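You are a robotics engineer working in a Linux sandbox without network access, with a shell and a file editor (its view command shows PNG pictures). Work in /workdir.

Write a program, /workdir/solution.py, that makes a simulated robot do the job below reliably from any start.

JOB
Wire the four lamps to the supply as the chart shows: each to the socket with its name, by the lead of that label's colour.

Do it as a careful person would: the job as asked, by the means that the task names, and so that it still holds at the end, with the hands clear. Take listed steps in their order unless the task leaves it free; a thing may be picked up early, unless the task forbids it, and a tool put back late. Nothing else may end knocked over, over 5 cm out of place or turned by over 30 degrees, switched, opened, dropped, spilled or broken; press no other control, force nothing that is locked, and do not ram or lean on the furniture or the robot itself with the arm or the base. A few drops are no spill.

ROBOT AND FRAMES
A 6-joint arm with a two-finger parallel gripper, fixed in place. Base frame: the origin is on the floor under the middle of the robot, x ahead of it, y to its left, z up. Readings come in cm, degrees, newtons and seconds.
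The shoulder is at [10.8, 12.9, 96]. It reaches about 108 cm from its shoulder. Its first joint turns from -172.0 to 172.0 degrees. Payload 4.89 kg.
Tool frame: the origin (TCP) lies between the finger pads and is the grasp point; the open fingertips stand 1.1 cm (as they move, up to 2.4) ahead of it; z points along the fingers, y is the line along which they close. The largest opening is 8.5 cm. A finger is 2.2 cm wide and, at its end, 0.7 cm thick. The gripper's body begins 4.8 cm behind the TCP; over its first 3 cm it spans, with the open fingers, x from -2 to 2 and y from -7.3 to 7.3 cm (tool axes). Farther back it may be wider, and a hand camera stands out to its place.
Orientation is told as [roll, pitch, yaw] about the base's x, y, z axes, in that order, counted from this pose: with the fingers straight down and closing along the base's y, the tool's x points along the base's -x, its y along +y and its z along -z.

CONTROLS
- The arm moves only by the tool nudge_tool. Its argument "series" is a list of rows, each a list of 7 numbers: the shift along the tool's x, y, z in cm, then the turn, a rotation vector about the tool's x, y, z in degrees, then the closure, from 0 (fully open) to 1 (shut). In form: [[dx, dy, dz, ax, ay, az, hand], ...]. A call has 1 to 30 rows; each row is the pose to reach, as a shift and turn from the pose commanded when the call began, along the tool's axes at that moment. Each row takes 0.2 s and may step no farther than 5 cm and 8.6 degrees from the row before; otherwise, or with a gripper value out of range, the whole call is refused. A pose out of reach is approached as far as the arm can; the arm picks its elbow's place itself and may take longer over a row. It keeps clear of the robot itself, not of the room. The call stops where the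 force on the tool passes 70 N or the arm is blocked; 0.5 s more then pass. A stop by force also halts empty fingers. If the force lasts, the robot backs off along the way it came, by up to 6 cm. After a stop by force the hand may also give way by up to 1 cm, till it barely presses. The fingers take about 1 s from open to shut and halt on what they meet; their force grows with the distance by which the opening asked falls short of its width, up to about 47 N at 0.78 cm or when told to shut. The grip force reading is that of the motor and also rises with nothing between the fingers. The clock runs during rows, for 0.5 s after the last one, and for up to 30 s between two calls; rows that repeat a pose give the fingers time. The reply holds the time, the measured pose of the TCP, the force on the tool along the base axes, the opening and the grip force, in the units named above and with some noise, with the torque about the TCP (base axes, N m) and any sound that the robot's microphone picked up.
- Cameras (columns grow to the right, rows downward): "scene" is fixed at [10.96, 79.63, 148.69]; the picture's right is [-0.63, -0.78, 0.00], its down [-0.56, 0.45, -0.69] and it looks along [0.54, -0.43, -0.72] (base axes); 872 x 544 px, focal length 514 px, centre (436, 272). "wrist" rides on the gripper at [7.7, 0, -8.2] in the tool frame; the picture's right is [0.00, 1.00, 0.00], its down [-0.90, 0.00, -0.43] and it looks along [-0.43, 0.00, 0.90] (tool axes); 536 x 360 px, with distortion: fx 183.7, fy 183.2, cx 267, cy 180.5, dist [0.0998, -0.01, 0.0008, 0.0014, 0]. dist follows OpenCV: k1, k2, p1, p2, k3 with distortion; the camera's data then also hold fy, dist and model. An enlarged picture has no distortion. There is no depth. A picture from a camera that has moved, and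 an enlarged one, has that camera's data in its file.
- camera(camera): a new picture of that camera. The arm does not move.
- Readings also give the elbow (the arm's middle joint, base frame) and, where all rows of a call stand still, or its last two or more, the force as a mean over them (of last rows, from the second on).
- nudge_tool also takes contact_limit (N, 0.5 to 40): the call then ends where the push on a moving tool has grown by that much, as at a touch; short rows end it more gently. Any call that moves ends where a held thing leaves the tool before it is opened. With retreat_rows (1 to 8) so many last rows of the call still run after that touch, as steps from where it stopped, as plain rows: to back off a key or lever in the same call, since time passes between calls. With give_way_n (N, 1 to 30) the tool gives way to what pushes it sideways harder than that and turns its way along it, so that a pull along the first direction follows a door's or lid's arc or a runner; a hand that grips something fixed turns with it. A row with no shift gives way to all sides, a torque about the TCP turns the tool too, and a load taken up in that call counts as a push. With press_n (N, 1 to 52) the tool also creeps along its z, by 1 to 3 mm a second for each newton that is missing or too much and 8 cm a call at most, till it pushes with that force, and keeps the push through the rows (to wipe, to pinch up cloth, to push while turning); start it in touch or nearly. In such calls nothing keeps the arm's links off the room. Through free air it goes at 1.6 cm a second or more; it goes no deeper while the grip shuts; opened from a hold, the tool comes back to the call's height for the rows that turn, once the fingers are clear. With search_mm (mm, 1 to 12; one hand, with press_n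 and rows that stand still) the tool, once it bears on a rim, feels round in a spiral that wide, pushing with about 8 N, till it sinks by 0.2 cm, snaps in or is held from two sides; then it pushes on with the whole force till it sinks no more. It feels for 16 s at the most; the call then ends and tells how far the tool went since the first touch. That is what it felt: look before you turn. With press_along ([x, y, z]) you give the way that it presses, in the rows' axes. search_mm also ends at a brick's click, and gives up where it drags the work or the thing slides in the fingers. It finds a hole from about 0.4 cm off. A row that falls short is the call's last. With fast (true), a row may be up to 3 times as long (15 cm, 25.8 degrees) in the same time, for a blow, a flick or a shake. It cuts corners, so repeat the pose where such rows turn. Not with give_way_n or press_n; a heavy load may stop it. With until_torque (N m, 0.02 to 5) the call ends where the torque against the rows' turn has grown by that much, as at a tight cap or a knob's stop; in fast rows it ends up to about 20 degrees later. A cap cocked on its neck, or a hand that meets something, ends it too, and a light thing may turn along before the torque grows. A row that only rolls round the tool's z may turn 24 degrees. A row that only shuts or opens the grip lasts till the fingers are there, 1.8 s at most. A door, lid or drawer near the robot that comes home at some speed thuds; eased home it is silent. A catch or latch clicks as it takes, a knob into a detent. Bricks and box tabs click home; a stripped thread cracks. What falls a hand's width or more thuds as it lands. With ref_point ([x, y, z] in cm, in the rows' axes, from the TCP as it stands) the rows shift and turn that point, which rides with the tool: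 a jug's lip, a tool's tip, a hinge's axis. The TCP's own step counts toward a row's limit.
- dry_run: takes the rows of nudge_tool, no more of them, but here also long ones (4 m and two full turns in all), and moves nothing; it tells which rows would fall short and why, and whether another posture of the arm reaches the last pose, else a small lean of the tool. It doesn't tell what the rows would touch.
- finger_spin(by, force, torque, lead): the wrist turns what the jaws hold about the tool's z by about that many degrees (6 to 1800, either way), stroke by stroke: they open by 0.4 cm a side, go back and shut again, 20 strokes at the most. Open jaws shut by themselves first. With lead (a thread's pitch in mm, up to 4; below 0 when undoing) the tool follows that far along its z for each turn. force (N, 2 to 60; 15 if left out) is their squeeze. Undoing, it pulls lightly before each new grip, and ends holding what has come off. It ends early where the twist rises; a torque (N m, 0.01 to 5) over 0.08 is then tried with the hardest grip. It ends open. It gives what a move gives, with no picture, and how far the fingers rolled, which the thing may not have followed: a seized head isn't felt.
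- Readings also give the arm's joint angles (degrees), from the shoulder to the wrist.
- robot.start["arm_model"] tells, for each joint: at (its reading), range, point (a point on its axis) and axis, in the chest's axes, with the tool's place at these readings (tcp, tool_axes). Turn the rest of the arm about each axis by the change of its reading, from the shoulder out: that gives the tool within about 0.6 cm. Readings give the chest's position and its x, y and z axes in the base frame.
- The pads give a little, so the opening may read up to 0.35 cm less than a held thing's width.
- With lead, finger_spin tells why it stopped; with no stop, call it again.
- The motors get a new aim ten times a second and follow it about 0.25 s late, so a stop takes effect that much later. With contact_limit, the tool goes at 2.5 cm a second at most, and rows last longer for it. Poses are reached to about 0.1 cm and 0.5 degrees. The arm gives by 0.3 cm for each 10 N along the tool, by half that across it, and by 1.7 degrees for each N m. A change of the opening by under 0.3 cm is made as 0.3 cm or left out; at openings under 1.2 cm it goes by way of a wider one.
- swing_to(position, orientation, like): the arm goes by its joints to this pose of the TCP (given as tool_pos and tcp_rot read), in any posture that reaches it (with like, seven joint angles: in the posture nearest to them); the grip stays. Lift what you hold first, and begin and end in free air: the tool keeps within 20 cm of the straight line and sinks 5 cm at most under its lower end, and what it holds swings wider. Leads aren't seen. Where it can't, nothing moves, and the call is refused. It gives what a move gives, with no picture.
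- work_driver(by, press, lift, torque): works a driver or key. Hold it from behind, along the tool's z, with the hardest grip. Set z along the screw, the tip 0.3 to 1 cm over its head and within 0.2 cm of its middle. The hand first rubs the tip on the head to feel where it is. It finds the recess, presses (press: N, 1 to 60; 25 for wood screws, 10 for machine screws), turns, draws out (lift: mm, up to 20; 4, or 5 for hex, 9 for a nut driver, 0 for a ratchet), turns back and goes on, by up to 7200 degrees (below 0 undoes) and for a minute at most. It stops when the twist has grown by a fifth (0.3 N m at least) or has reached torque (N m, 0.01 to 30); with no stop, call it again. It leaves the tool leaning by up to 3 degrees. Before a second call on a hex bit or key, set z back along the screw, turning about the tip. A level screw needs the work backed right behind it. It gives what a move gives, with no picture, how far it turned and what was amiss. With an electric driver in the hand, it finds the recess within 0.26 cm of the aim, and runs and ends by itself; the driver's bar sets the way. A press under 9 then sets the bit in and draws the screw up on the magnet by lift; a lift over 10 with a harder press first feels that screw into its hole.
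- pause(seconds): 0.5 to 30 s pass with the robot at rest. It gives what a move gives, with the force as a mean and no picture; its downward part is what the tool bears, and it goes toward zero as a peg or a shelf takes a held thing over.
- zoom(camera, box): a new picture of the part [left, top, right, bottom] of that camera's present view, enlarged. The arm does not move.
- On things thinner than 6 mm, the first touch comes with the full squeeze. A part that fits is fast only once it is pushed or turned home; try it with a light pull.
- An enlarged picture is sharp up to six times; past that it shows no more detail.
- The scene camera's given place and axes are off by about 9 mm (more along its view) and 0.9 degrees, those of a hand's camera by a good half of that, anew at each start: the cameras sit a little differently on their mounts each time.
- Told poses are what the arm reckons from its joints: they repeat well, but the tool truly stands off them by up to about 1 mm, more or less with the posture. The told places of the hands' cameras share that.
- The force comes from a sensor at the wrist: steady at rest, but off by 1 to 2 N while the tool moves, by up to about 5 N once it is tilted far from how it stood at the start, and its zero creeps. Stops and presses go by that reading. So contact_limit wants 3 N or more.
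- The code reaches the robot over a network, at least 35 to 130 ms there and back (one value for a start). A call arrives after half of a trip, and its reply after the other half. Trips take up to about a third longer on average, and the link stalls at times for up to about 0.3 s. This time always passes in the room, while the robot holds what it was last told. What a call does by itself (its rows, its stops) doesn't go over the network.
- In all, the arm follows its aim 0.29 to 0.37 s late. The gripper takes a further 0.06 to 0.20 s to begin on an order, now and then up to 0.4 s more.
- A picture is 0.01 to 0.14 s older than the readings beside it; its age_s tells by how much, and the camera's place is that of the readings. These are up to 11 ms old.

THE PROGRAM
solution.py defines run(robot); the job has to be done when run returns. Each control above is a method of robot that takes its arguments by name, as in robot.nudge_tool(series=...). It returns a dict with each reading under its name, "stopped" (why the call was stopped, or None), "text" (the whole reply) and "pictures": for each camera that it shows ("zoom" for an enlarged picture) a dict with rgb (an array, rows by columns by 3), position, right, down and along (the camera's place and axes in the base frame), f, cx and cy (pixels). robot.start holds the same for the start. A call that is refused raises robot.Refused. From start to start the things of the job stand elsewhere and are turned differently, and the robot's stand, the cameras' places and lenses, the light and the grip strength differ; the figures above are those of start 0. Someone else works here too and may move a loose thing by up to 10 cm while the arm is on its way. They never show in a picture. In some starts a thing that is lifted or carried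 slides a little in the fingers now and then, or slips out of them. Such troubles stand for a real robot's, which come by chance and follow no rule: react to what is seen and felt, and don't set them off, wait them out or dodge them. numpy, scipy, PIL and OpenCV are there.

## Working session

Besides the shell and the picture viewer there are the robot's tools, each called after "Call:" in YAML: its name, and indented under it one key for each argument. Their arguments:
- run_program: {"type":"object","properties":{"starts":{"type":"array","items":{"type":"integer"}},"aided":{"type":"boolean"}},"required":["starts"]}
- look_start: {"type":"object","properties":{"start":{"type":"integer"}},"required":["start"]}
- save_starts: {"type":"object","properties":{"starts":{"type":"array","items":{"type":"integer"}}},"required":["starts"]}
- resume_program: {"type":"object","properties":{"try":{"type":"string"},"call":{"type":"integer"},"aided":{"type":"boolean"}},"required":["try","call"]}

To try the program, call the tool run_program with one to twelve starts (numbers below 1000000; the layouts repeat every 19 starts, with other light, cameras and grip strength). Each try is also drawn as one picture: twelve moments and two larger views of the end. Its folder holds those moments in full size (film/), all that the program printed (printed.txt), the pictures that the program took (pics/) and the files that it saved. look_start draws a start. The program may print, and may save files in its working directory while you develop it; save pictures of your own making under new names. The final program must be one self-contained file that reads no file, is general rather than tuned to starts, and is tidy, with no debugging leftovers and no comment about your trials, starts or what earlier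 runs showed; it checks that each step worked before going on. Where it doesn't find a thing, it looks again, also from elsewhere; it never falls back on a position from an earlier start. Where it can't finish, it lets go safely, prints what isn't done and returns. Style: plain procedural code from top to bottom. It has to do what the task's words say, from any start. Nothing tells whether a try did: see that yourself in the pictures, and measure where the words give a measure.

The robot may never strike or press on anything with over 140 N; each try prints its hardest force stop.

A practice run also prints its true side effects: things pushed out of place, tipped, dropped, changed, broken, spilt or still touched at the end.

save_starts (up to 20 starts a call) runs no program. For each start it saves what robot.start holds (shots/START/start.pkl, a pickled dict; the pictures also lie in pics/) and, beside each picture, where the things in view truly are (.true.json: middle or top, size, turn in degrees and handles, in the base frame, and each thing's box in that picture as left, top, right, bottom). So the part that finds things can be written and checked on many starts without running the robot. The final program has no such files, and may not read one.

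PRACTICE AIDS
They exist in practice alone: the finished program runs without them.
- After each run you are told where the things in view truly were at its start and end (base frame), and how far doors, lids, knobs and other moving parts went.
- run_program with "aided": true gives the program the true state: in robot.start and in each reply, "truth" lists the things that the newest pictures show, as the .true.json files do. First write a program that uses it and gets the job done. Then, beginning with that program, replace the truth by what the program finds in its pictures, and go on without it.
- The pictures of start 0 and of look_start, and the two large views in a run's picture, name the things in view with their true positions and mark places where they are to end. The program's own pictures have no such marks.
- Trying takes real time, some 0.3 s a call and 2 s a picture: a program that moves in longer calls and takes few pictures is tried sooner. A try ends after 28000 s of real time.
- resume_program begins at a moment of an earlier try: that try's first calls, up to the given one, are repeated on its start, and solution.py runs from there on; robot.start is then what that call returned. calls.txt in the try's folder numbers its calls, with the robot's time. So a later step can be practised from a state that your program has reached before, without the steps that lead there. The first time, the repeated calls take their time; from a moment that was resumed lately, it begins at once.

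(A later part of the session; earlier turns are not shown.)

```bash
cd /workdir; cat src/g_work.py
```

```text
# ---------------------------------------------------------------- handling a plug

def around(plug, size=2.9):
    return plug[0] + size * np.vstack([np.eye(3), -np.eye(3)])


def holding():
    return world["opening"] == 0 and 2 * BODY[1] - 0.25 < world["reply"]["grip_width"] < 2.5


def note_faces(grasp):
    """Note by which faces the jaws hold the plug, which may have rolled. False if they hold it by its edges."""
    width, other = world["reply"]["grip_width"] + 0.04, 2 * (BODY[0] + BODY[1]) - grasp["width"]
    if abs(width - other) < 0.14:
        quarter = turned(90 * UP).round()
        grasp.update(width=other, held=(grasp["held"][0], grasp["held"][1] @ quarter), top=grasp["top"] @ quarter)
    return abs(width - grasp["width"]) < 0.14


def let_go(robot, opening):
    """Open the jaws and draw the hand out backward."""
    set_jaws(robot, opening)
    here = tool()
    follow(robot, [raised(shifted(here, 6 * unit(UP - here[1][:, 2])), 0)], 2.0, contact_limit=6)


def take(robot, colour, plug, grasp):
    """Close the jaws on the plug, following it if it gives way. False if they don't get it."""
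    goal, world["opening"] = grasp["tool"], grasp["opening"]
    if not travel(robot, shifted(goal, 3.5 * UP)):
        return False
    for height in (3.5, 0):
        tip = 2 if abs(plug[1][2, 2]) < 0.1 else 8
        now, borne = fit_plug([look(robot, around(plug, 3.4))], colour, plug, (0.6, 0.6, 0.04 * tip, tip / 2, tip / 2, 12),
                              reaches=(0.6, 0.4, 0.2, 0.1, 0.06))
        if likeness(borne) < 0.5:
            if height:
                return False
            break
        moved = compose(now, compose(inverse(plug), goal))
        moved = shifted(moved, UP * max(clearances(*goal, 2)[1].clip(max=0.13) - clearances(*moved, 2)[1], 0))
        if not height and np.linalg.norm(moved[0] - goal[0]) < 0.15:
            break
        if clearances(*moved, grasp["opening"])[0] < 0 or not reachable(*moved, -0.8):
            return False
        goal, plug = moved, now
        if not follow(robot, [shifted(goal, 0.6 * height * UP), goal], 0.5, contact_limit=8):
            if tool()[0][2] > goal[0][2] + 0.6:
                return False
    set_jaws(robot, 0)
    return holding()


def carry(robot, grasp, goal, height, via=()):
    """Take the held plug to a tool pose, by a higher way if something holds it back."""
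    load = [np.r_[placed(grasp["held"], UP * along), 1.0] for along in (0, 1.4)]
    return any(holding() and travel(robot, goal, height + extra, load, via) for extra in (0, 6, 12))


def put_down(robot, name, colour, grasp, tried):
    """Lay the held plug where it is better to take, or else where it was. Gives the place."""
    for goal in (resting_place(name, colour, grasp, tried), grasp["tool"]):
        if goal is not None and carry(robot, grasp, shifted(goal, 1.5 * UP), 6):
            follow(robot, [goal], 0.4, contact_limit=5)
            break
    place = compose(tool(), grasp["held"])[0]
    let_go(robot, max(grasp["width"], world["reply"]["grip_width"]) + 1.6)
    return place


def line_up(robot, plug, held, back):
    """Bring the held plug's tip to its place in that pose. The joints stick in small moves, so a miss is
    made good by backing off that far and coming in afresh."""
    follow(robot, [compose(plug, inverse(held))], 1.0, holds=2)
    for _ in range(3):
        miss = placed(compose(tool(), held), PLUG_TIP) - placed(plug, PLUG_TIP)
        if np.linalg.norm(miss[:2]) < 0.035:
            break
        send(robot, [np.r_[(k * back - miss) @ tool()[1], 0, 0, 0] for k in (0.5, 1, 1, 0.5, 0, 0, 0)])


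def press(robot, seat, held):
    """Push the plug down, giving way sideways, till it snaps, bears on the rim or takes the full force.
    Ends with the push eased off. Gives whether it snapped, and how far it stands over its seat."""
    step(robot, np.zeros(3), 1)
    rest, aim, world["heard"] = force(), tool()[0], ""
    shift = -UP * max(compose(tool(), held)[0][2] - seat[0][2] - 0.75, 0.25)
    for _ in range(16):
        step(robot, shift)
        aim, felt = aim + shift, force() - rest
        proud = compose(tool(), held)[0][2] - seat[0][2]
        if "snap" in world["heard"] or felt[2] > (8 if proud > 0.75 else 20 if proud > 0.65 else 50) or proud < -0.4:
            break
        shift = np.r_[np.clip(0.012 * felt[:2], -0.08, 0.08), -0.3 if felt[2] < 15 else -0.45]
    snapped = "snap" in world["heard"]
    step(robot, (tool()[0] - aim) * [0.3, 0.3, 1] - 0.03 * UP, 1)
    return snapped, proud


def check_hold(robot, colour, grasp):
    """Look at the held plug and note how it lies in the hand. Gives the picture, or None if it isn't seen there."""
    if not (holding() and note_faces(grasp)):
        return None
    view = look(robot, placed(compose(tool(), grasp["held"]), CORNERS * [1.0, 0.4, 3.0]))
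    held, borne = pose_in_hand(view, colour, grasp["held"])
    if borne < 1.7:
        return None
    grasp["held"] = held
    return view


def take_aim(robot, name, colour, grasp, seat, aside):
    """Set the plug's tip down beside its socket. One picture then shows both on the same level, which tells how
    far off the tip is. Corrects the hold, and gives the seat as seen."""
    follow(robot, [compose(shifted(seat, aside + 1.3 * UP), inverse(grasp["held"]))], 1.0)
    step(robot, np.zeros(3), 1)
    rest, aim = force(), tool()[0]
    for drop in (0.4, 0.13, 0.13, 0.13):
        step(robot, -drop * UP)
        aim, touching = aim - drop * UP, force()[2] - rest[2] > 2.5
        if touching:
            break
    view = check_hold(robot, colour, grasp)
    if view:
        plug = compose(view["tool"], grasp["held"])
        edge = placed(plug, held_edges(grasp["held"], colour)["tip"][0].mean(0) + ROUND[1] * UP)
        sunk, sight = seat[0][2] - BODY[2] - placed(plug, PLUG_TIP)[2], edge - view["at"]
        if touching and abs(sunk) < 0.25:
            grasp["held"] = compose(inverse(view["tool"]), shifted(plug, sight * sunk / sight[2]))
        seat = socket_seen(view, name, colour) + BODY[2] * UP, seat[1]
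    step(robot, (tool()[0][2] - aim[2] + 0.5) * UP, 0)
    return seat


def gate(name, colour, pose):
    """For a pose at a socket, that pose in front of the supply from which the hand comes in between the cords.
    None for the inner lamps, which are reached from above."""
    u, v, _ = in_board(socket_of(name, colour))
    if name == "lamp" and abs(u) < STRIPS["lamp"]["pitch"]:
        return None
    return shifted(pose, world["board"] @ [4 * np.sign(u) * (name == "lamp"), -7 - v, 0])


def bring_over(robot, name, colour, grasp, seat):
    """Carry the held plug over its socket, passing in front of the supply so that the cord stays off the camera."""
    here, over = tool(), compose(shifted(seat, 3.5 * UP), inverse(grasp["held"]))
    entry = gate(name, colour, over)
    if entry is None:
        return carry(robot, grasp, over, 26 if any(key == "supply" for key, _ in world["seated"]) else 14)
    swing = azimuth(here[1][:, 1]) - azimuth(over[1][:, 1])
    front = on_board(np.clip(in_board(here[0])[0], -18, 18), -8, 0), turned(UP * swing) @ over[1]
    return carry(robot, grasp, over, 11 if name == "supply" else 14, [front, entry])


def come_clear(robot, name, colour):
    """Draw the empty hand back and up till no cord can hang on it. If one does, turn the camera to the middle
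    of the board and back away from under the cord."""
    here, top = tool(), world["bench"] + 30
    out = gate(name, colour, here) or here
    if follow(robot, [out, raised(out, top)], contact_limit=4):
        return
    outward_side = np.sign(in_board(here[0])[0])
    for side, limit in ((outward_side, 4), (-outward_side, 4), (outward_side, 20)):
        axes = tool_axes(facing_robot() - 90 * side, -30)
        follow(robot, [(on_board(in_board(here[0])[0], 4, 17), axes)], contact_limit=8)
        out = raised((on_board(24 * side, 4, 17), axes), 0)
        if follow(robot, [out, raised(out, top)], contact_limit=limit):
            return


def plug_in_socket(robot, name, colour, grasp):
    """Carry the held plug over its socket and push it home. False if it is still in the hand, or lost."""
    tail = grasp["tool"][0] if anchor_of(colour) is None else anchor_of(colour)
    way = way_in(name, colour, grasp["held"], tail)
    if way is None or not bring_over(robot, name, colour, grasp, seated_pose(name, colour, way)):
        return False
    seat, width, side = seated_pose(name, colour, way), grasp["width"], unit(tool()[1][:, 1] * [1, 1, 0])
    side = side * np.sign(side @ world["board"] @ [0.5 * np.sign(in_board(seat[0])[0]), -1, 0])
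    aside = (width / 2 + 0.65) * side
    for along, across in SEARCH:
        follow(robot, [compose(shifted(seat, aside + 1.9 * UP), inverse(grasp["held"]))], 1.0, holds=2)
        check_hold(robot, colour, grasp)
        if not holding() or grasp["width"] != width or way_in(name, colour, grasp["held"], tail) != way:
            break
        seat = take_aim(robot, name, colour, grasp, seat, aside)
        offered = shifted(seat, along * np.cross(side, UP) + across * side + 1.35 * UP)
        line_up(robot, offered, grasp["held"], aside + 0.3 * UP)
        snapped, proud = press(robot, seat, grasp["held"])
        if not snapped and proud < 0.65:
            set_jaws(robot, grasp["width"] + 0.5)
            step(robot, 0.4 * UP, 0)
            set_jaws(robot, 0)
            grasp["held"] = compose(inverse(tool()), shifted(seat, proud * UP))
            snapped, proud = press(robot, seat, grasp["held"])
        if snapped or proud < 0.2:
            world["seated"].add((name, colour))
            let_go(robot, grasp["width"] + 1.4)
            come_clear(robot, name, colour)
            return True
        step(robot, (1.6 - proud) * UP, 0)
    follow(robot, [shifted(tool(), 5 * UP)], 1.5, contact_limit=12)
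    return False


# ---------------------------------------------------------------- the job

def seat_under(colour, plug):
    """The strip in whose socket a plug in that pose sits home, or None."""
    for name in STRIPS:
        off = plug[0] - seated_pose(name, colour)[0]
        if np.linalg.norm(off[:2]) < 0.35 and off[2] < 0.25 and plug[1][2, 2] < -0.98:
            return name
    return None


def inspect(robot):
    """Look at the seated plugs, from up to three sides, and strike off those that are not seen to be home."""
    doubted, world["popped"], world["heard"] = set(world["seated"]), False, ""
    for turn in (0, 35, -35):
        pose = looking_at(on_board(0, 12.5, 5), 40, facing_robot() + turn, -20)
        if doubted and reachable(*pose) and travel(robot, pose):
            for name, colour in sorted(doubted):
                seat = seated_pose(name, colour)
                plug, borne = fit_plug([look(robot, around(seat, 3.5))], colour, seat, (0.1, 0.1, 0.4, 1, 1, 1),
                                       reaches=(0.4, 0.2, 0.1, 0.06))
                if borne["body"] > 0.5 and seat_under(colour, plug):
                    doubted.remove((name, colour))
    world["seated"] -= doubted


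def connect(robot, name, colour):
    """Get a loose plug of that colour into that socket, in several attempts."""
    near, failed, tried, misses = None, [], [], 0
    for _ in range(10):
        places, near, grasp = survey(robot, colour, misses) if near is None else [near], None, None
        for place in places[:4]:
            plug = study(robot, colour, place)
            if plug and seat_under(colour, plug):
                world["seated"].add((seat_under(colour, plug), colour))
            elif plug:
                grasp = choose_grasp(name, colour, plug, failed)
            if (name, colour) in world["seated"]:
                return
            if grasp:
                break
        if not grasp:
            misses += 1
            continue
        if not take(robot, colour, plug, grasp):
            failed.append(grasp["tool"])
            let_go(robot, grasp["opening"])
            near = plug[0]
            continue
        follow(robot, [raised(shifted(tool(), 2.5 * UP), 0)], 1.5)
        if note_faces(grasp) and grasp["fit"] and check_hold(robot, colour, grasp):
            if plug_in_socket(robot, name, colour, grasp):
                return
        if holding():
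            near = put_down(robot, name, colour, grasp, tried)
            tried.append(near)
        else:
            let_go(robot, grasp["opening"])


def open_sockets():
    """The sockets still to fill. The hand reaches the inner lamps over the supply, so they come first;
    the outer lamps are reached round the supply's ends."""
    order = world["strips"]["lamp"]["order"]
    inner, outer = (order[2], order[1]), (order[0], order[3])
    sockets = [*product(("lamp", "supply"), inner), *((name, colour) for colour in outer for name in ("supply", "lamp"))]
    return [socket for socket in sockets if socket not in world["seated"]]


def wire_up(robot):
    """Fill every socket, look over the work, and go over what has come loose."""
    tries = {}
    while True:
        waiting = [socket for socket in open_sockets() if tries.get(socket, 0) < 3]
        if not waiting:
            return
        socket = min(waiting, key=lambda socket: tries.get(socket, 0) > 1)
        tries[socket] = tries.get(socket, 0) + 1
        connect(robot, *socket)
        if world["popped"] or len(waiting) == 1:
            inspect(robot)


def run(robot):
    world.update(reply=robot.start, offset=np.zeros(3), mount=np.zeros(6), opening=STROKE, heard="", popped=False,
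                 seated=set(), lens=view_of(robot.start["pictures"]["wrist"]),
                 shoulder=np.add(robot.start["chest position"], robot.start["arm_model"]["point"][0]))
    try:
        if find_board(robot):
            wire_up(robot)
        else:
            print("The supply and the lamps were not found.")
    except robot.Refused as refusal:
        print(f"The robot refused a call: {refusal}")
        let_go(robot, 3.5)
    for colour, name in product(HUES, STRIPS):
        if (name, colour) not in world["seated"]:
            print(f"Not done: the {colour} lead is not in its {name} socket.")
```

```bash
cd /workdir; cat src/c_plugs.py src/d_arm.py
```

```text
# ---------------------------------------------------------------- plugs in pictures

def plug_parts():
    """Body, nose and sleeve in the plug's axes: the corners of each, and the radius that rounds it."""
    ring = heading(np.arange(0, 360, 30))
    return {"body": (CORNERS * (BODY - ROUND[0]), ROUND[0]),
            "nose": (CORNERS * (NOSE + UP * 0.1 - ROUND[1]) + UP * (BODY[2] + NOSE[2] - 0.1), ROUND[1]),
            "sleeve": (np.vstack([ring * SLEEVE[1] - UP * BODY[2],
                                  ring * SLEEVE[2] - UP * (BODY[2] + SLEEVE[0])]), 0.0)}


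def depth_inside(hull, pixels):
    return np.array([cv2.pointPolygonTest(hull, (float(x), float(y)), True) for x, y in pixels])


def plug_outline(view, plug):
    """Points on the visible outline of each part, in the plug's axes, with the outline's direction."""
    eye = (view["at"] - plug[0]) @ plug[1]
    scale = view["f"][0] / np.linalg.norm(eye)
    outline, hulls = {}, {}
    for part, (corners, radius) in plug_parts().items():
        ring = corners[cv2.convexHull(project(view, placed(plug, corners)).astype(np.float32),
                                      returnPoints=False)[:, 0]]
        points, tangents, rim = [np.zeros((0, 3))], [np.zeros((0, 3))], []
        for a, b in zip(ring, np.roll(ring, -1, 0)):
            out = unit(np.cross(b - a, a - eye))
            out *= radius * np.sign(out @ (a - corners.mean(0)))
            count = int(np.linalg.norm(np.cross(b - a, unit(a - eye))) / 0.22)
            points.append(a + out + np.outer((np.arange(count) + 1) / (count + 1), b - a))
            tangents.append(np.tile(unit(b - a), (count, 1)))
            rim += [a + out, b + out]
        points, tangents = np.vstack(points), np.vstack(tangents)
        bare = (points[:, 2] > BODY[2] + 0.1) | (part != "nose")
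        outline[part] = points[bare], tangents[bare], corners.mean(0)
        hulls[part] = cv2.convexHull(project(view, placed(plug, np.array(rim))).astype(np.float32))
    nearest = "nose" if eye[2] > BODY[2] else "sleeve" if eye[2] < -BODY[2] else "body"
    for part, (points, tangents, middle) in outline.items():
        cover = nearest if part in ("body", nearest) else "body"
        if cover != part and len(points):
            shown = depth_inside(hulls[cover], project(view, placed(plug, points))) < -0.1 * scale
            outline[part] = points[shown], tangents[shown], middle
    return outline, scale


def plug_marks(view, colour, plug, reach):
    """Per part: outline points, their normals, the pixels where the picture shows them, and which it shows."""
    outline, scale = plug_outline(view, plug)
    steps = {"body": (("chroma", colour), -1, 1.5), "nose": ("light", 0, 2.0), "sleeve": ("light", 1, 2.0)}
    marks = {}
    for part, (local, tangents, middle) in outline.items():
        if len(local):
            name, sign, least = steps[part]
            pixels, normals = outward(view, placed(plug, local), tangents @ plug[1].T, placed(plug, middle))
            span = max(reach * scale, 1.5)
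            if part == "body" and reach > 0.1:
                name, least = colour, 0.02
            offset, steep = find_edges(view, name, pixels, normals, span, sign, 0.09 * scale)
            marks[part] = local, normals, pixels + normals * offset[:, None], steep > least
    return marks, scale


def fit_plug(views, colour, plug, slack=(2, 2, 2, 40, 40, 40), frame=np.eye(3), reaches=(0.3, 0.2, 0.1, 0.06)):
    """Refine a plug's pose on the pictures' edges; slack is how far it may well lie off along and
    about the frame's axes. Also gives, per part, the share of its outline that the pictures bear out."""
    weight = 1 / np.array(slack, float)

    def moved(x):
        return plug[0] + frame @ x[:3], turned(frame @ x[3:]) @ plug[1]

    def misses(x, marks, blur):
        pose = moved(x)
        gaps = np.concatenate([np.sum((project(view, placed(pose, local)) - pixels) * normals, -1) / scale
                               for view, scale, local, normals, pixels in marks]) / blur
        return np.concatenate([0.7 * gaps / (1 + gaps ** 2) ** 0.35, weight * x])

    x = np.zeros(6)
    for reach in reaches:
        marks = []
        for view in views:
            parts, scale = plug_marks(view, colour, moved(x), reach)
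            marks += [(view, scale, *(a[seen] for a in found)) for *found, seen in parts.values()]
        x = least_squares(misses, x, args=(marks, 0.3 * reach), x_scale=[1, 1, 1, 30, 30, 30], max_nfev=8).x
    borne = {part: [] for part in plug_parts()}
    for view in views:
        parts, scale = plug_marks(view, colour, moved(x), 0.08)
        for part, (local, normals, pixels, seen) in parts.items():
            gaps = np.sum((project(view, placed(moved(x), local)) - pixels) * normals, -1)
            borne[part] += list(seen & (np.abs(gaps) < max(0.035 * scale, 1.0)))
    return moved(x), {part: np.sum(hits) / max(len(hits), 3) for part, hits in borne.items()}


def disc(diameter):
    size = max(int(diameter / 2 + 0.5), 1) * 2 + 1
    return cv2.getStructuringElement(cv2.MORPH_ELLIPSE, (size, size))


def loose_mask(view, colour):
    """The pixels of that colour, without its labels, the lamps and its seated plugs."""
    mask = (layer(view, colour) > 0.2).astype(np.uint8)
    strips, known = world["strips"], []
    for name, strip in strips.items():
        size = np.r_[np.add(STRIPS[name]["label"], 0.5) / 2, 0.1]
        known.append(strip_point(strip, *(CORNERS * size + [place_in_row(name, strip, colour), 0, 0]).T))
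        if (name, colour) in world["seated"]:
            known.append(socket_of(name, colour) + (CORNERS * (BODY + 0.25) + UP * BODY[2]) @ world["board"].T)
    if colour in ("red", "yellow"):
        ring = heading(np.arange(0, 360, 20))
        dome = np.vstack([ring * 3.3 - UP * 1.5, ring * 3.3 + UP * 0.6, ring * 2.4 + UP * 1.9])
        known += [socket_of("lamp", other) + LAMP_BEHIND * world["board"][:, 1] + dome for other in HUES]
    for points in known:
        if ((points - view["at"]) @ view["axes"][:, 2]).min() > 2:
            cv2.fillConvexPoly(mask, cv2.convexHull(project(view, points).round().astype(np.int32)), 0)
    return mask


def body_patches(mask, others, scale, breadth):
    """Patches of a mask that are too broad for a cord; other cords may lie across them."""
    mask = mask | (cv2.morphologyEx(mask, cv2.MORPH_CLOSE, disc(0.6 * scale)) & others)
    core = cv2.morphologyEx(mask, cv2.MORPH_OPEN, disc(breadth * scale))
    return patches(cv2.dilate(core, disc(0.4 * scale)) & mask, 1.2 * scale ** 2)


def plug_guesses(views, hulls, middle):
    """The likeliest turns of a plug whose body shows those outlines."""
    k = np.arange(500) + 0.5
    height = 1 - k / 250
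    noses = heading(137.508 * k) * np.sqrt(1 - height ** 2)[:, None] + np.outer(height, UP)
    level = unit(np.cross(UP, noses))
    rolls = np.radians(np.arange(0, 180, 15))[:, None, None]
    widths = (level * np.cos(rolls) + np.cross(noses, level) * np.sin(rolls)).reshape(-1, 3)
    noses = np.tile(noses, (len(rolls), 1))
    axes = np.stack([widths, np.cross(noses, widths), noses], -1)
    ways, cost = heading(np.arange(0, 180, 15))[:, :2], np.zeros(len(axes))
    for view, hull in zip(views, hulls):
        lens = ways @ (project(view, middle + 0.1 * np.eye(3)) - project(view, middle)).T / 0.1
        scale = np.linalg.norm(lens, axis=1)
        spans = np.abs(lens @ axes) @ (BODY - ROUND[0]) / scale + ROUND[0]
        cost += np.abs(spans - np.ptp(hull @ ways.T, axis=0) / 2 / scale).mean(1)
        light = layer(view, "light")
        dark = np.clip(2.5 - 4 * light / np.median(light), 0, 1) * (layer(view, "any") < 0.25)
        for end in (1, -1):
            points = middle + np.multiply.outer(end * np.array([1.55, 1.8, 2.05]), noses)
            cost += 0.06 * end * sample(dark, project(view, points)).mean(0)
    guesses = []
    for i in np.argsort(cost)[:400]:
        if all(axes[i][:, 2] @ other[:, 2] < 0.9 or abs(axes[i][:, 0] @ other[:, 0]) < 0.85 for other in guesses):
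            guesses.append(axes[i])
    return guesses[:3]


def likeness(borne):
    return (2 * borne["body"] + borne["nose"] + borne["sleeve"]) / 4


def plug_in(views, colour, near):
    """The pose of the plug that two or more of the pictures show near that place, or None."""
    spots, scales = [], [view["f"][0] / ((near - view["at"]) @ view["axes"][:, 2]) for view in views]
    for view, scale in zip(views, scales):
        spots.append(body_patches(loose_mask(view, colour), layer(view, "any") > 0.2, scale, 0.85))
    meets = []
    for i, j in combinations(range(len(views)), 2):
        for (first, _), (second, _) in product(spots[i], spots[j]):
            ways, eyes = np.vstack([rays(views[i], first), rays(views[j], second)]), [views[i]["at"], views[j]["at"]]
            ends = eyes + ways * np.linalg.lstsq(ways.T * [1, -1], eyes[1] - eyes[0])[0][:, None]
            miss, middle = np.linalg.norm(ends[0] - ends[1]), ends.mean(0)
            seen = [(view, hull) for view, scale, found in zip(views, scales, spots) for pixel, hull in found
                    if np.linalg.norm(pixel - project(view, middle)) < 0.5 * scale]
            if len(seen) > 1 and -0.3 < middle[2] - world["bench"] < 14:
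                meets.append((np.linalg.norm(middle - near) + 4 * miss - 2 * len(seen), middle, seen))
    for _, middle, seen in sorted(meets, key=lambda meet: meet[0])[:3]:
        shown, hulls = zip(*seen)
        fits = [fit_plug(shown, colour, (middle, axes)) for axes in plug_guesses(shown, hulls, middle)]
        plug, borne = max(fits, key=lambda fit: likeness(fit[1]))
        if likeness(borne) > 0.55:
            return plug
    return None


def held_edges(held, colour):
    """The edges of a held plug that the glossy pads leave clear. For each: points in the plug's axes,
    the way out of the plug, the radius that rounds it, and the map and the step in it that show it."""
    eye = (EYE - held[0]) @ held[1]
    k = int(abs(eye[1]) > abs(eye[0]))
    top, side, chroma = np.sign(eye[k]) * np.eye(3)[k], np.eye(3)[1 - k], ("chroma", colour)
    body, nose, behind = BODY - ROUND[0], NOSE - ROUND[1], eye[2] < -BODY[2]
    across = np.outer([-1, -0.33, 0.33, 1], side)
    tip, end = BODY[2] + 2 * NOSE[2], BODY[2] + SLEEVE[0]
    shoulders = np.outer([-1, -0.85, 0.85, 1], side) * (BODY[1 - k] - 0.2) - UP * body[2]
    root = (top * SLEEVE[1] - UP * BODY[2], 0) if behind else (top * body[k] - UP * body[2], ROUND[0])
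    edges = {"tip": (0.7 * nose[1 - k] * across + top * nose[k] + UP * (tip - ROUND[1]), UP, ROUND[1], "white", 0),
             "front": (0.7 * nose[1 - k] * across + top * body[k] + UP * body[2], UP, ROUND[0], "white", 1),
             "rear": (shoulders + top * body[k] * (-1 if behind else 1), -UP, ROUND[0], chroma, -1),
             "root": (0.08 * across + root[0], -UP, root[1], chroma, -1),
             "end": (0.05 * across + top * (CORD_RADIUS if eye[2] < -end else SLEEVE[2]) - UP * end, -UP, 0, chroma, 1)}
    for out in (side, -side):
        ahead, back = np.array([0.55, 0.4, 0.25]), np.array([0.3, 0.5, 0.7])
        edges["nose", out.sum()] = (out * nose[1 - k] + top * nose[k] + np.outer(tip - ahead, UP), out, ROUND[1],
                                    "white", 0)
        edges["sleeve", out.sum()] = (np.outer(SLEEVE[1] + back * (SLEEVE[2] - SLEEVE[1]), out)
                                      - np.outer(BODY[2] + back, UP), out, 0, "light", 1)
    return edges


def held_marks(view, colour, held, names, reach):
    """For those edges: their points, and the lines in the picture on which the points should fall."""
    plug, marks = compose(view["tool"], held), {}
    scale = view["f"][0] / np.linalg.norm(plug[0] - view["at"])
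    for name, (local, out, radius, shown_by, sign) in held_edges(held, colour).items():
        if name in names:
            pixels = project(view, placed(plug, local))
            normals = unit(project(view, placed(plug, local + 0.01 * out)) - pixels)
            offset, steep = find_edges(view, shown_by, pixels + normals * radius * scale, normals, reach * scale, sign,
                                       0.05 * scale)
            seen = steep > max(1.2, 0.4 * steep.max())
            marks[name] = local[seen], normals[seen] / scale, (pixels + normals * offset[:, None])[seen]
    return marks


def slid_poses(view, colour, held):
    """The likeliest poses of a held plug that may have slid far and pitched between the pads."""
    ray = unit((held[0] - EYE) * [1, 0, 1])
    x = np.array(list(product(np.arange(-1.1, 1.11, 0.04), np.arange(-0.9, 0.91, 0.1), np.arange(-32, 33, 2.0))))
    at = held[0] + np.outer(x[:, 0], np.cross([0, 1, 0], ray)) + np.outer(x[:, 1], ray)
    axes = turned(np.outer(x[:, 2], [0, 1, 0])) @ held[1]
    score, edges = -0.3 * np.linalg.norm(x / [1, 1, 30], axis=1), held_edges(held, colour)
    steps = {"front": (colour, 0.3), "root": (colour, 0.3), "rear": (colour, 0.3), "end": (colour, -0.3),
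             "tip": ("white", 25)}
    for name, (shown_by, full) in steps.items():
        local, out, radius = edges[name][:3]
        inner, outer = (sample(layer(view, shown_by), project(view, placed(view["tool"], at[:, None] + (
            local + (radius + side) * out) @ np.swapaxes(axes, 1, 2)))) for side in (-0.08, 0.08))
        fall = (inner - outer) / full
        score += np.clip(np.abs(fall) if name == "tip" else fall, 0, 1).mean(1)
    best = []
    for i in np.argsort(-score)[:500]:
        if all(np.linalg.norm((x[i] - x[j]) / [0.15, 0.5, 8]) > 1 for j in best):
            best.append(i)
    return [(at[i], axes[i]) for i in best[:3]]


def fit_held(view, colour, held):
    """Refine a held plug's pose; also gives how many of its five cross edges bear that out."""
    crossing, every = ("front", "root", "end", "tip", "rear"), list(held_edges(held, colour))
    top = np.cross(held[1][:, 2], [0, 1, 0])

    def moved(x):
        return held[0] + x[:3], turned([0, x[3], 0]) @ turned(top * x[4]) @ held[1]

    def gaps(x, marks):
        plug = compose(view["tool"], moved(x))
        return {name: np.sum((project(view, placed(plug, local)) - pixels) * normals, -1)
                for name, (local, normals, pixels) in marks.items()}

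    def misses(x, marks, blur):
        off = np.concatenate([gap / (blur + 0.04 * (name not in crossing)) for name, gap in gaps(x, marks).items()])
        return np.r_[0.5 * off / (1 + off ** 2) ** 0.35, x / [0.2, 0.1, 0.2, 5, 1.5]]

    x = np.zeros(5)
    for reach in (0.2, 0.12, 0.06):
        marks = held_marks(view, colour, moved(x), every, reach)
        x = least_squares(misses, x, args=(marks, 0.2 * reach), x_scale=[1, 1, 1, 30, 30], max_nfev=12).x
    off = gaps(x, held_marks(view, colour, moved(x), crossing, 0.06))
    return moved(x), sum(np.sum(np.sort(np.exp(-(gap / 0.03) ** 2))[-2:]) / 2 for gap in off.values())


def pose_in_hand(view, colour, held):
    """Where the picture shows the held plug in the tool's frame, and how many of its cross edges bear that out."""
    fits = [fit_held(view, colour, held)]
    if fits[0][1] < 4.6:
        fits += [fit_held(view, colour, guess) for guess in slid_poses(view, colour, held)]
    return max(fits, key=lambda fit: fit[1] - 0.5 * np.hypot(np.linalg.norm(fit[0][0] - held[0]),
                                                             turn_between(fit[0][1], held[1]) / 25))


# ---------------------------------------------------------------- where the arm can go

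def posture(at, axes):
    """For tool poses: the line from the shoulder to the forearm's end, the last joint's angle,
    and the line from the shoulder to the bend between forearm and wrist."""
    x, z = axes[..., 0], axes[..., 2]
    wrist = at - HAND_LENGTH * z - world["shoulder"]
    lean = np.arcsin(np.minimum(WRIST_SIDE / np.linalg.norm(wrist[..., :2], axis=-1), 1))
    side = heading(azimuth(wrist) - np.degrees(lean) + 90)
    out = unit(np.cross(z, side))
    roll = np.degrees(np.arctan2(np.sum(np.cross(x, out) * z, -1), -np.sum(out * x, -1)))
    return wrist - WRIST_DROP * out - WRIST_SIDE * side, roll, wrist - WRIST_DROP * out


def reachable(at, axes, spare=0.0):
    arm, roll, _ = posture(at, axes)
    span = np.linalg.norm(arm, axis=-1)
    return (span > SPAN[0]) & (span < SPAN[1] - spare) & (np.abs(roll) < 166) & (axes[..., 2, 2] < -0.3)


def hand_balls(opening):
    """The hand as balls in the tool frame: x, y, z and radius. The first twelve are the fingertips."""
    gap, tip = opening / 2, TIP - 0.03 * max(opening - 2, 0) ** 2
    balls = [[x, side * (gap + y), tip, 0] for side in (-1, 1) for x in (-PAD, 0, PAD) for y in (0, 0.7)]
    for back, out, half in ((0.8, 0.7, PAD), (1.6, 0.9, PAD), (2.4, 1.5, PAD), (3.7, 2.0, 1.4), (5.2, 3.2, 1.9)):
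        balls += [[x, side * (gap + y), tip - back, 0.1] for side in (-1, 1) for x in (-half, half) for y in (0, out)]
    balls += [[x, y, z, 1.3] for x in (-1, 1) for y, z in ((-5.4, -5.2), (5.4, -5.2), (-4.5, -7.5), (4.5, -7.5))]
    balls += [[0, 0, -6.5, 2.4], [0, 0, -10.5, 4.3], [0, 0, -14, 4.3], [0, 0, -18, 4.6], [0, 0, -HAND_LENGTH, 7.5]]
    balls += [[-4.6, y, z, 1.4] for y in (-1.3, 1.3) for z in (-10.3, -12.3)]
    balls += [[*EYE, 2.0], [5.2, 0, -10, 1.8]]
    return np.array(balls)


def solids():
    """What stands on the bench, as boxes: a strip, and the box's middle and half size in its axes."""
    boxes = []
    for name, strip in world["strips"].items():
        for half, front, back, height in STRIPS[name]["parts"]:
            boxes.append((strip, [0, (front + back) / 2, height / 2 - STRIPS[name]["height"]],
                          [half, (back - front) / 2, height / 2]))
    for name, colour in world["seated"]:
        strip = world["strips"][name]
        u, v = place_in_row(name, strip, colour), STRIPS[name]["reach"]
        boxes += [(strip, [u, v, BODY[2]], BODY), (strip, [u, v, 3.4], [0.4, 0.4, 0.9])]
    return boxes


def outside(local, half):
    """How far points, told from the middle of a box, are outside it."""
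    out = np.abs(local) - half
    return np.linalg.norm(np.maximum(out, 0), axis=-1) + np.minimum(out.max(-1), 0)


def room_at(points):
    """How far points are from the strips, the seated plugs and the place of the chart behind the lamps."""
    local = {id(strip): (points - strip["middle"]) @ turned(UP * strip["yaw"]) for strip in world["strips"].values()}
    u, v, height = np.moveaxis(local[id(world["strips"]["lamp"])] + UP * STRIPS["lamp"]["height"], -1, 0)
    room = np.maximum.reduce([np.abs(u) - 33, (14 + 0.25 * height - v) * 0.97, height - 28])
    for strip, middle, half in solids():
        room = np.minimum(room, outside(local[id(strip)] - middle, half))
    return room


def room_from_cords(points):
    """The same, also from the space in which the cords of seated plugs arch."""
    if not world["seated"]:
        return room_at(points)
    return np.minimum(room_at(points), outside(in_board(points) - [0, 8, 0], [17, 12, 24]))


def clearances(at, axes, opening, load=(), room=room_at):
    """For tool poses: the hand's least distance from what stands on the bench, and from the bench."""
    balls = np.vstack([hand_balls(opening), *load])
    points = np.concatenate([at[..., None, :] + balls[:, :3] @ np.swapaxes(axes, -1, -2),
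                             world["shoulder"] + np.stack(posture(at, axes)[::2], -2)], -2)
    radii = np.r_[balls[:, 3], 7, 7]
    return (room(points) - radii).min(-1), (points[..., 2] - radii).min(-1) - world["bench"]


def straight(start, end, count=40):
    """Poses along a straight line, within reach, the last joint turning the way that its range allows."""
    k = np.linspace(0, 1, count)[:, None]
    swing = unit(np.cross(start[1][:, 2], end[1][:, 2])) * angle_between(start[1][:, 2], end[1][:, 2])
    at, axes = start[0] + k * (end[0] - start[0]), turned(k * swing) @ start[1]
    roll = posture(*start)[1] * (1 - k[:, 0]) + posture(*end)[1] * k[:, 0]
    if turn_between(start[1], end[1]) < 10:
        return at, turned(k * Rotation.from_matrix(end[1] @ start[1].T).as_rotvec(degrees=True)) @ start[1]
    axes = axes @ turned(np.outer(roll - posture(at, axes)[1], UP))
    arm = posture(at, axes)[0]
    over = np.maximum(np.linalg.norm(arm, axis=1) - SPAN[1] - 0.3, 0)
    return at - 1.1 * unit(arm * [1, 1, 0]) * over[:, None], axes


def raised(pose, z):
    """That pose at least that high, drawn toward the robot if it would be out of reach."""
    at = np.r_[pose[0][:2], max(z, pose[0][2])]
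    for _ in range(4):
        arm = posture(at, pose[1])[0]
        at = at - unit(arm * [1, 1, 0]) * max(np.linalg.norm(arm) - SPAN[1] - 0.2, 0)
    return at, pose[1]


# ---------------------------------------------------------------- moving and looking

def tool():
    """The tool's pose, in the frame of the hand camera's told places."""
    reply = world["reply"]
    axes = Rotation.from_euler("xyz", reply["tcp_rot"], degrees=True).as_matrix() @ np.diag([-1.0, 1.0, -1.0])
    return np.array(reply["tool_pos"]) + world["offset"], axes


def send(robot, rows, **options):
    closure = float(np.clip(1 - world["opening"] / STROKE, 0, 1))
    world["reply"] = robot.nudge_tool(series=[[*map(float, row), closure] for row in rows], **options)
    world["heard"] += str(world["reply"].get("heard", ""))
    world["popped"] |= "pop" in world["heard"]
    return world["reply"]


def force():
    return np.array(world["reply"].get("mean force", world["reply"]["contact_force"]), float)


def set_jaws(robot, opening):
    world["opening"] = opening
    return send(robot, [np.zeros(6)])["grip_width"]


def step(robot, shift, holds=2):
    """Shift the commanded pose by a little, in base axes, and let it settle."""
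    return send(robot, [np.r_[shift @ tool()[1], 0, 0, 0]] * (1 + holds))


def follow(robot, poses, pace=4.6, holds=1, **options):
    """Go straight from pose to pose, at most pace cm a row. False if something stopped the hand."""
    legs = [straight(a, b) for a, b in zip([tool()] + poses, poses)]
    at, axes = (np.concatenate(part) for part in zip(*legs))
    effort = np.maximum(np.linalg.norm(np.diff(at, axis=0), axis=1) / pace, turn_between(axes[1:], axes[:-1]) / 8)
    effort = np.r_[0, np.cumsum(effort + 1e-6)]
    marks = np.linspace(0, effort[-1], int(effort[-1]) + 2)[1:]
    at = np.column_stack([np.interp(marks, effort, part) for part in at.T])
    axes = Slerp(effort, Rotation.from_matrix(axes))(marks).as_matrix()
    for first in range(0, len(at), 26):
        here, frame = tool() if first == 0 else (at[first - 1], axes[first - 1])
        rows = np.column_stack([(at[first:first + 26] - here) @ frame,
                                Rotation.from_matrix(frame.T @ axes[first:first + 26]).as_rotvec(degrees=True)])
        last = first + 26 >= len(at)
        if send(robot, list(rows) + [rows[-1]] * (holds * last), **options)["stopped"]:
            return False
    return True


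def travel(robot, goal, height=17.0, load=(), via=()):
    """Rise, cross at least that high over the bench, clear of all that stands there, and come down.
    The empty hand also keeps over the cords; with a load it goes gently and stops if the cord holds it back."""
    start, room = tool(), room_at if load else room_from_cords
    for z in world["bench"] + np.arange(height, 42, 2.0):
        poses = [raised(pose, z) for pose in (start, *via, goal)]
        at, axes = (np.concatenate(part) for part in zip(*[straight(a, b, 20) for a, b in zip(poses, poses[1:])]))
        if np.min(clearances(at, axes, max(world["opening"], 2), load, room)) > 1.0:
            break
    arrived = follow(robot, poses + [goal], 2.5, contact_limit=12) if load else follow(robot, poses + [goal])
    return arrived and np.linalg.norm(tool()[0] - goal[0]) < 1 and turn_between(tool()[1], goal[1]) < 4


def enlarged(robot, camera, box):
    return view_of(robot.zoom(camera=camera, box=[float(edge) for edge in box])["pictures"]["zoom"])


def look(robot, points, mounted=True):
    """A picture by the hand camera, enlarged so that it just holds the points."""
    at, axes = compose(tool(), (EYE, EYE_AXES))
    lens = remounted({**world["lens"], "at": at, "axes": axes}, world["mount"])
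    pixels, size = project(lens, points).reshape(-1, 2), np.array(lens["rgb"].shape[1::-1])
    extent = size * np.clip(np.max((np.ptp(pixels, axis=0) + 2) / size), 1 / 6, 0.9)
    corner = np.clip((pixels.min(0) + pixels.max(0) - extent) / 2, 0, size - extent)
    view = enlarged(robot, "wrist", [*corner, *(corner + extent)])
    view["tool"] = compose((view["at"], view["axes"]), inverse((EYE, EYE_AXES)))
    world["offset"] = view["tool"][0] - world["reply"]["tool_pos"]
    return remounted(view, world["mount"]) if mounted else view


def camera_at(place, head, slant):
    axes = tool_axes(head, slant)
    return place - axes @ EYE, axes


def looking_at(target, distance, head, slant):
    return camera_at(target - distance * tool_axes(head, slant) @ EYE_AXES[:, 2], head, slant)


def viewpoint(target, outward_by, sideways_by):
    """A tool pose from which the camera sees the target, offset from it as seen from the robot, or None."""
    out = unit((target - world["shoulder"]) * [1, 1, 0])
    for ahead, height in product(outward_by - np.arange(0, 40, 3.0), (27, 32, 37)):
        place = target + ahead * out + sideways_by * np.cross(UP, out) + height * UP
        pose = camera_at(place, azimuth(-out), np.clip(15 + np.degrees(np.arctan2(ahead, height)), -35, 25))
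        if reachable(*pose, 0.5) and clearances(*pose, STROKE, (), room_from_cords)[0] > 1.5:
            return pose
    return None
```

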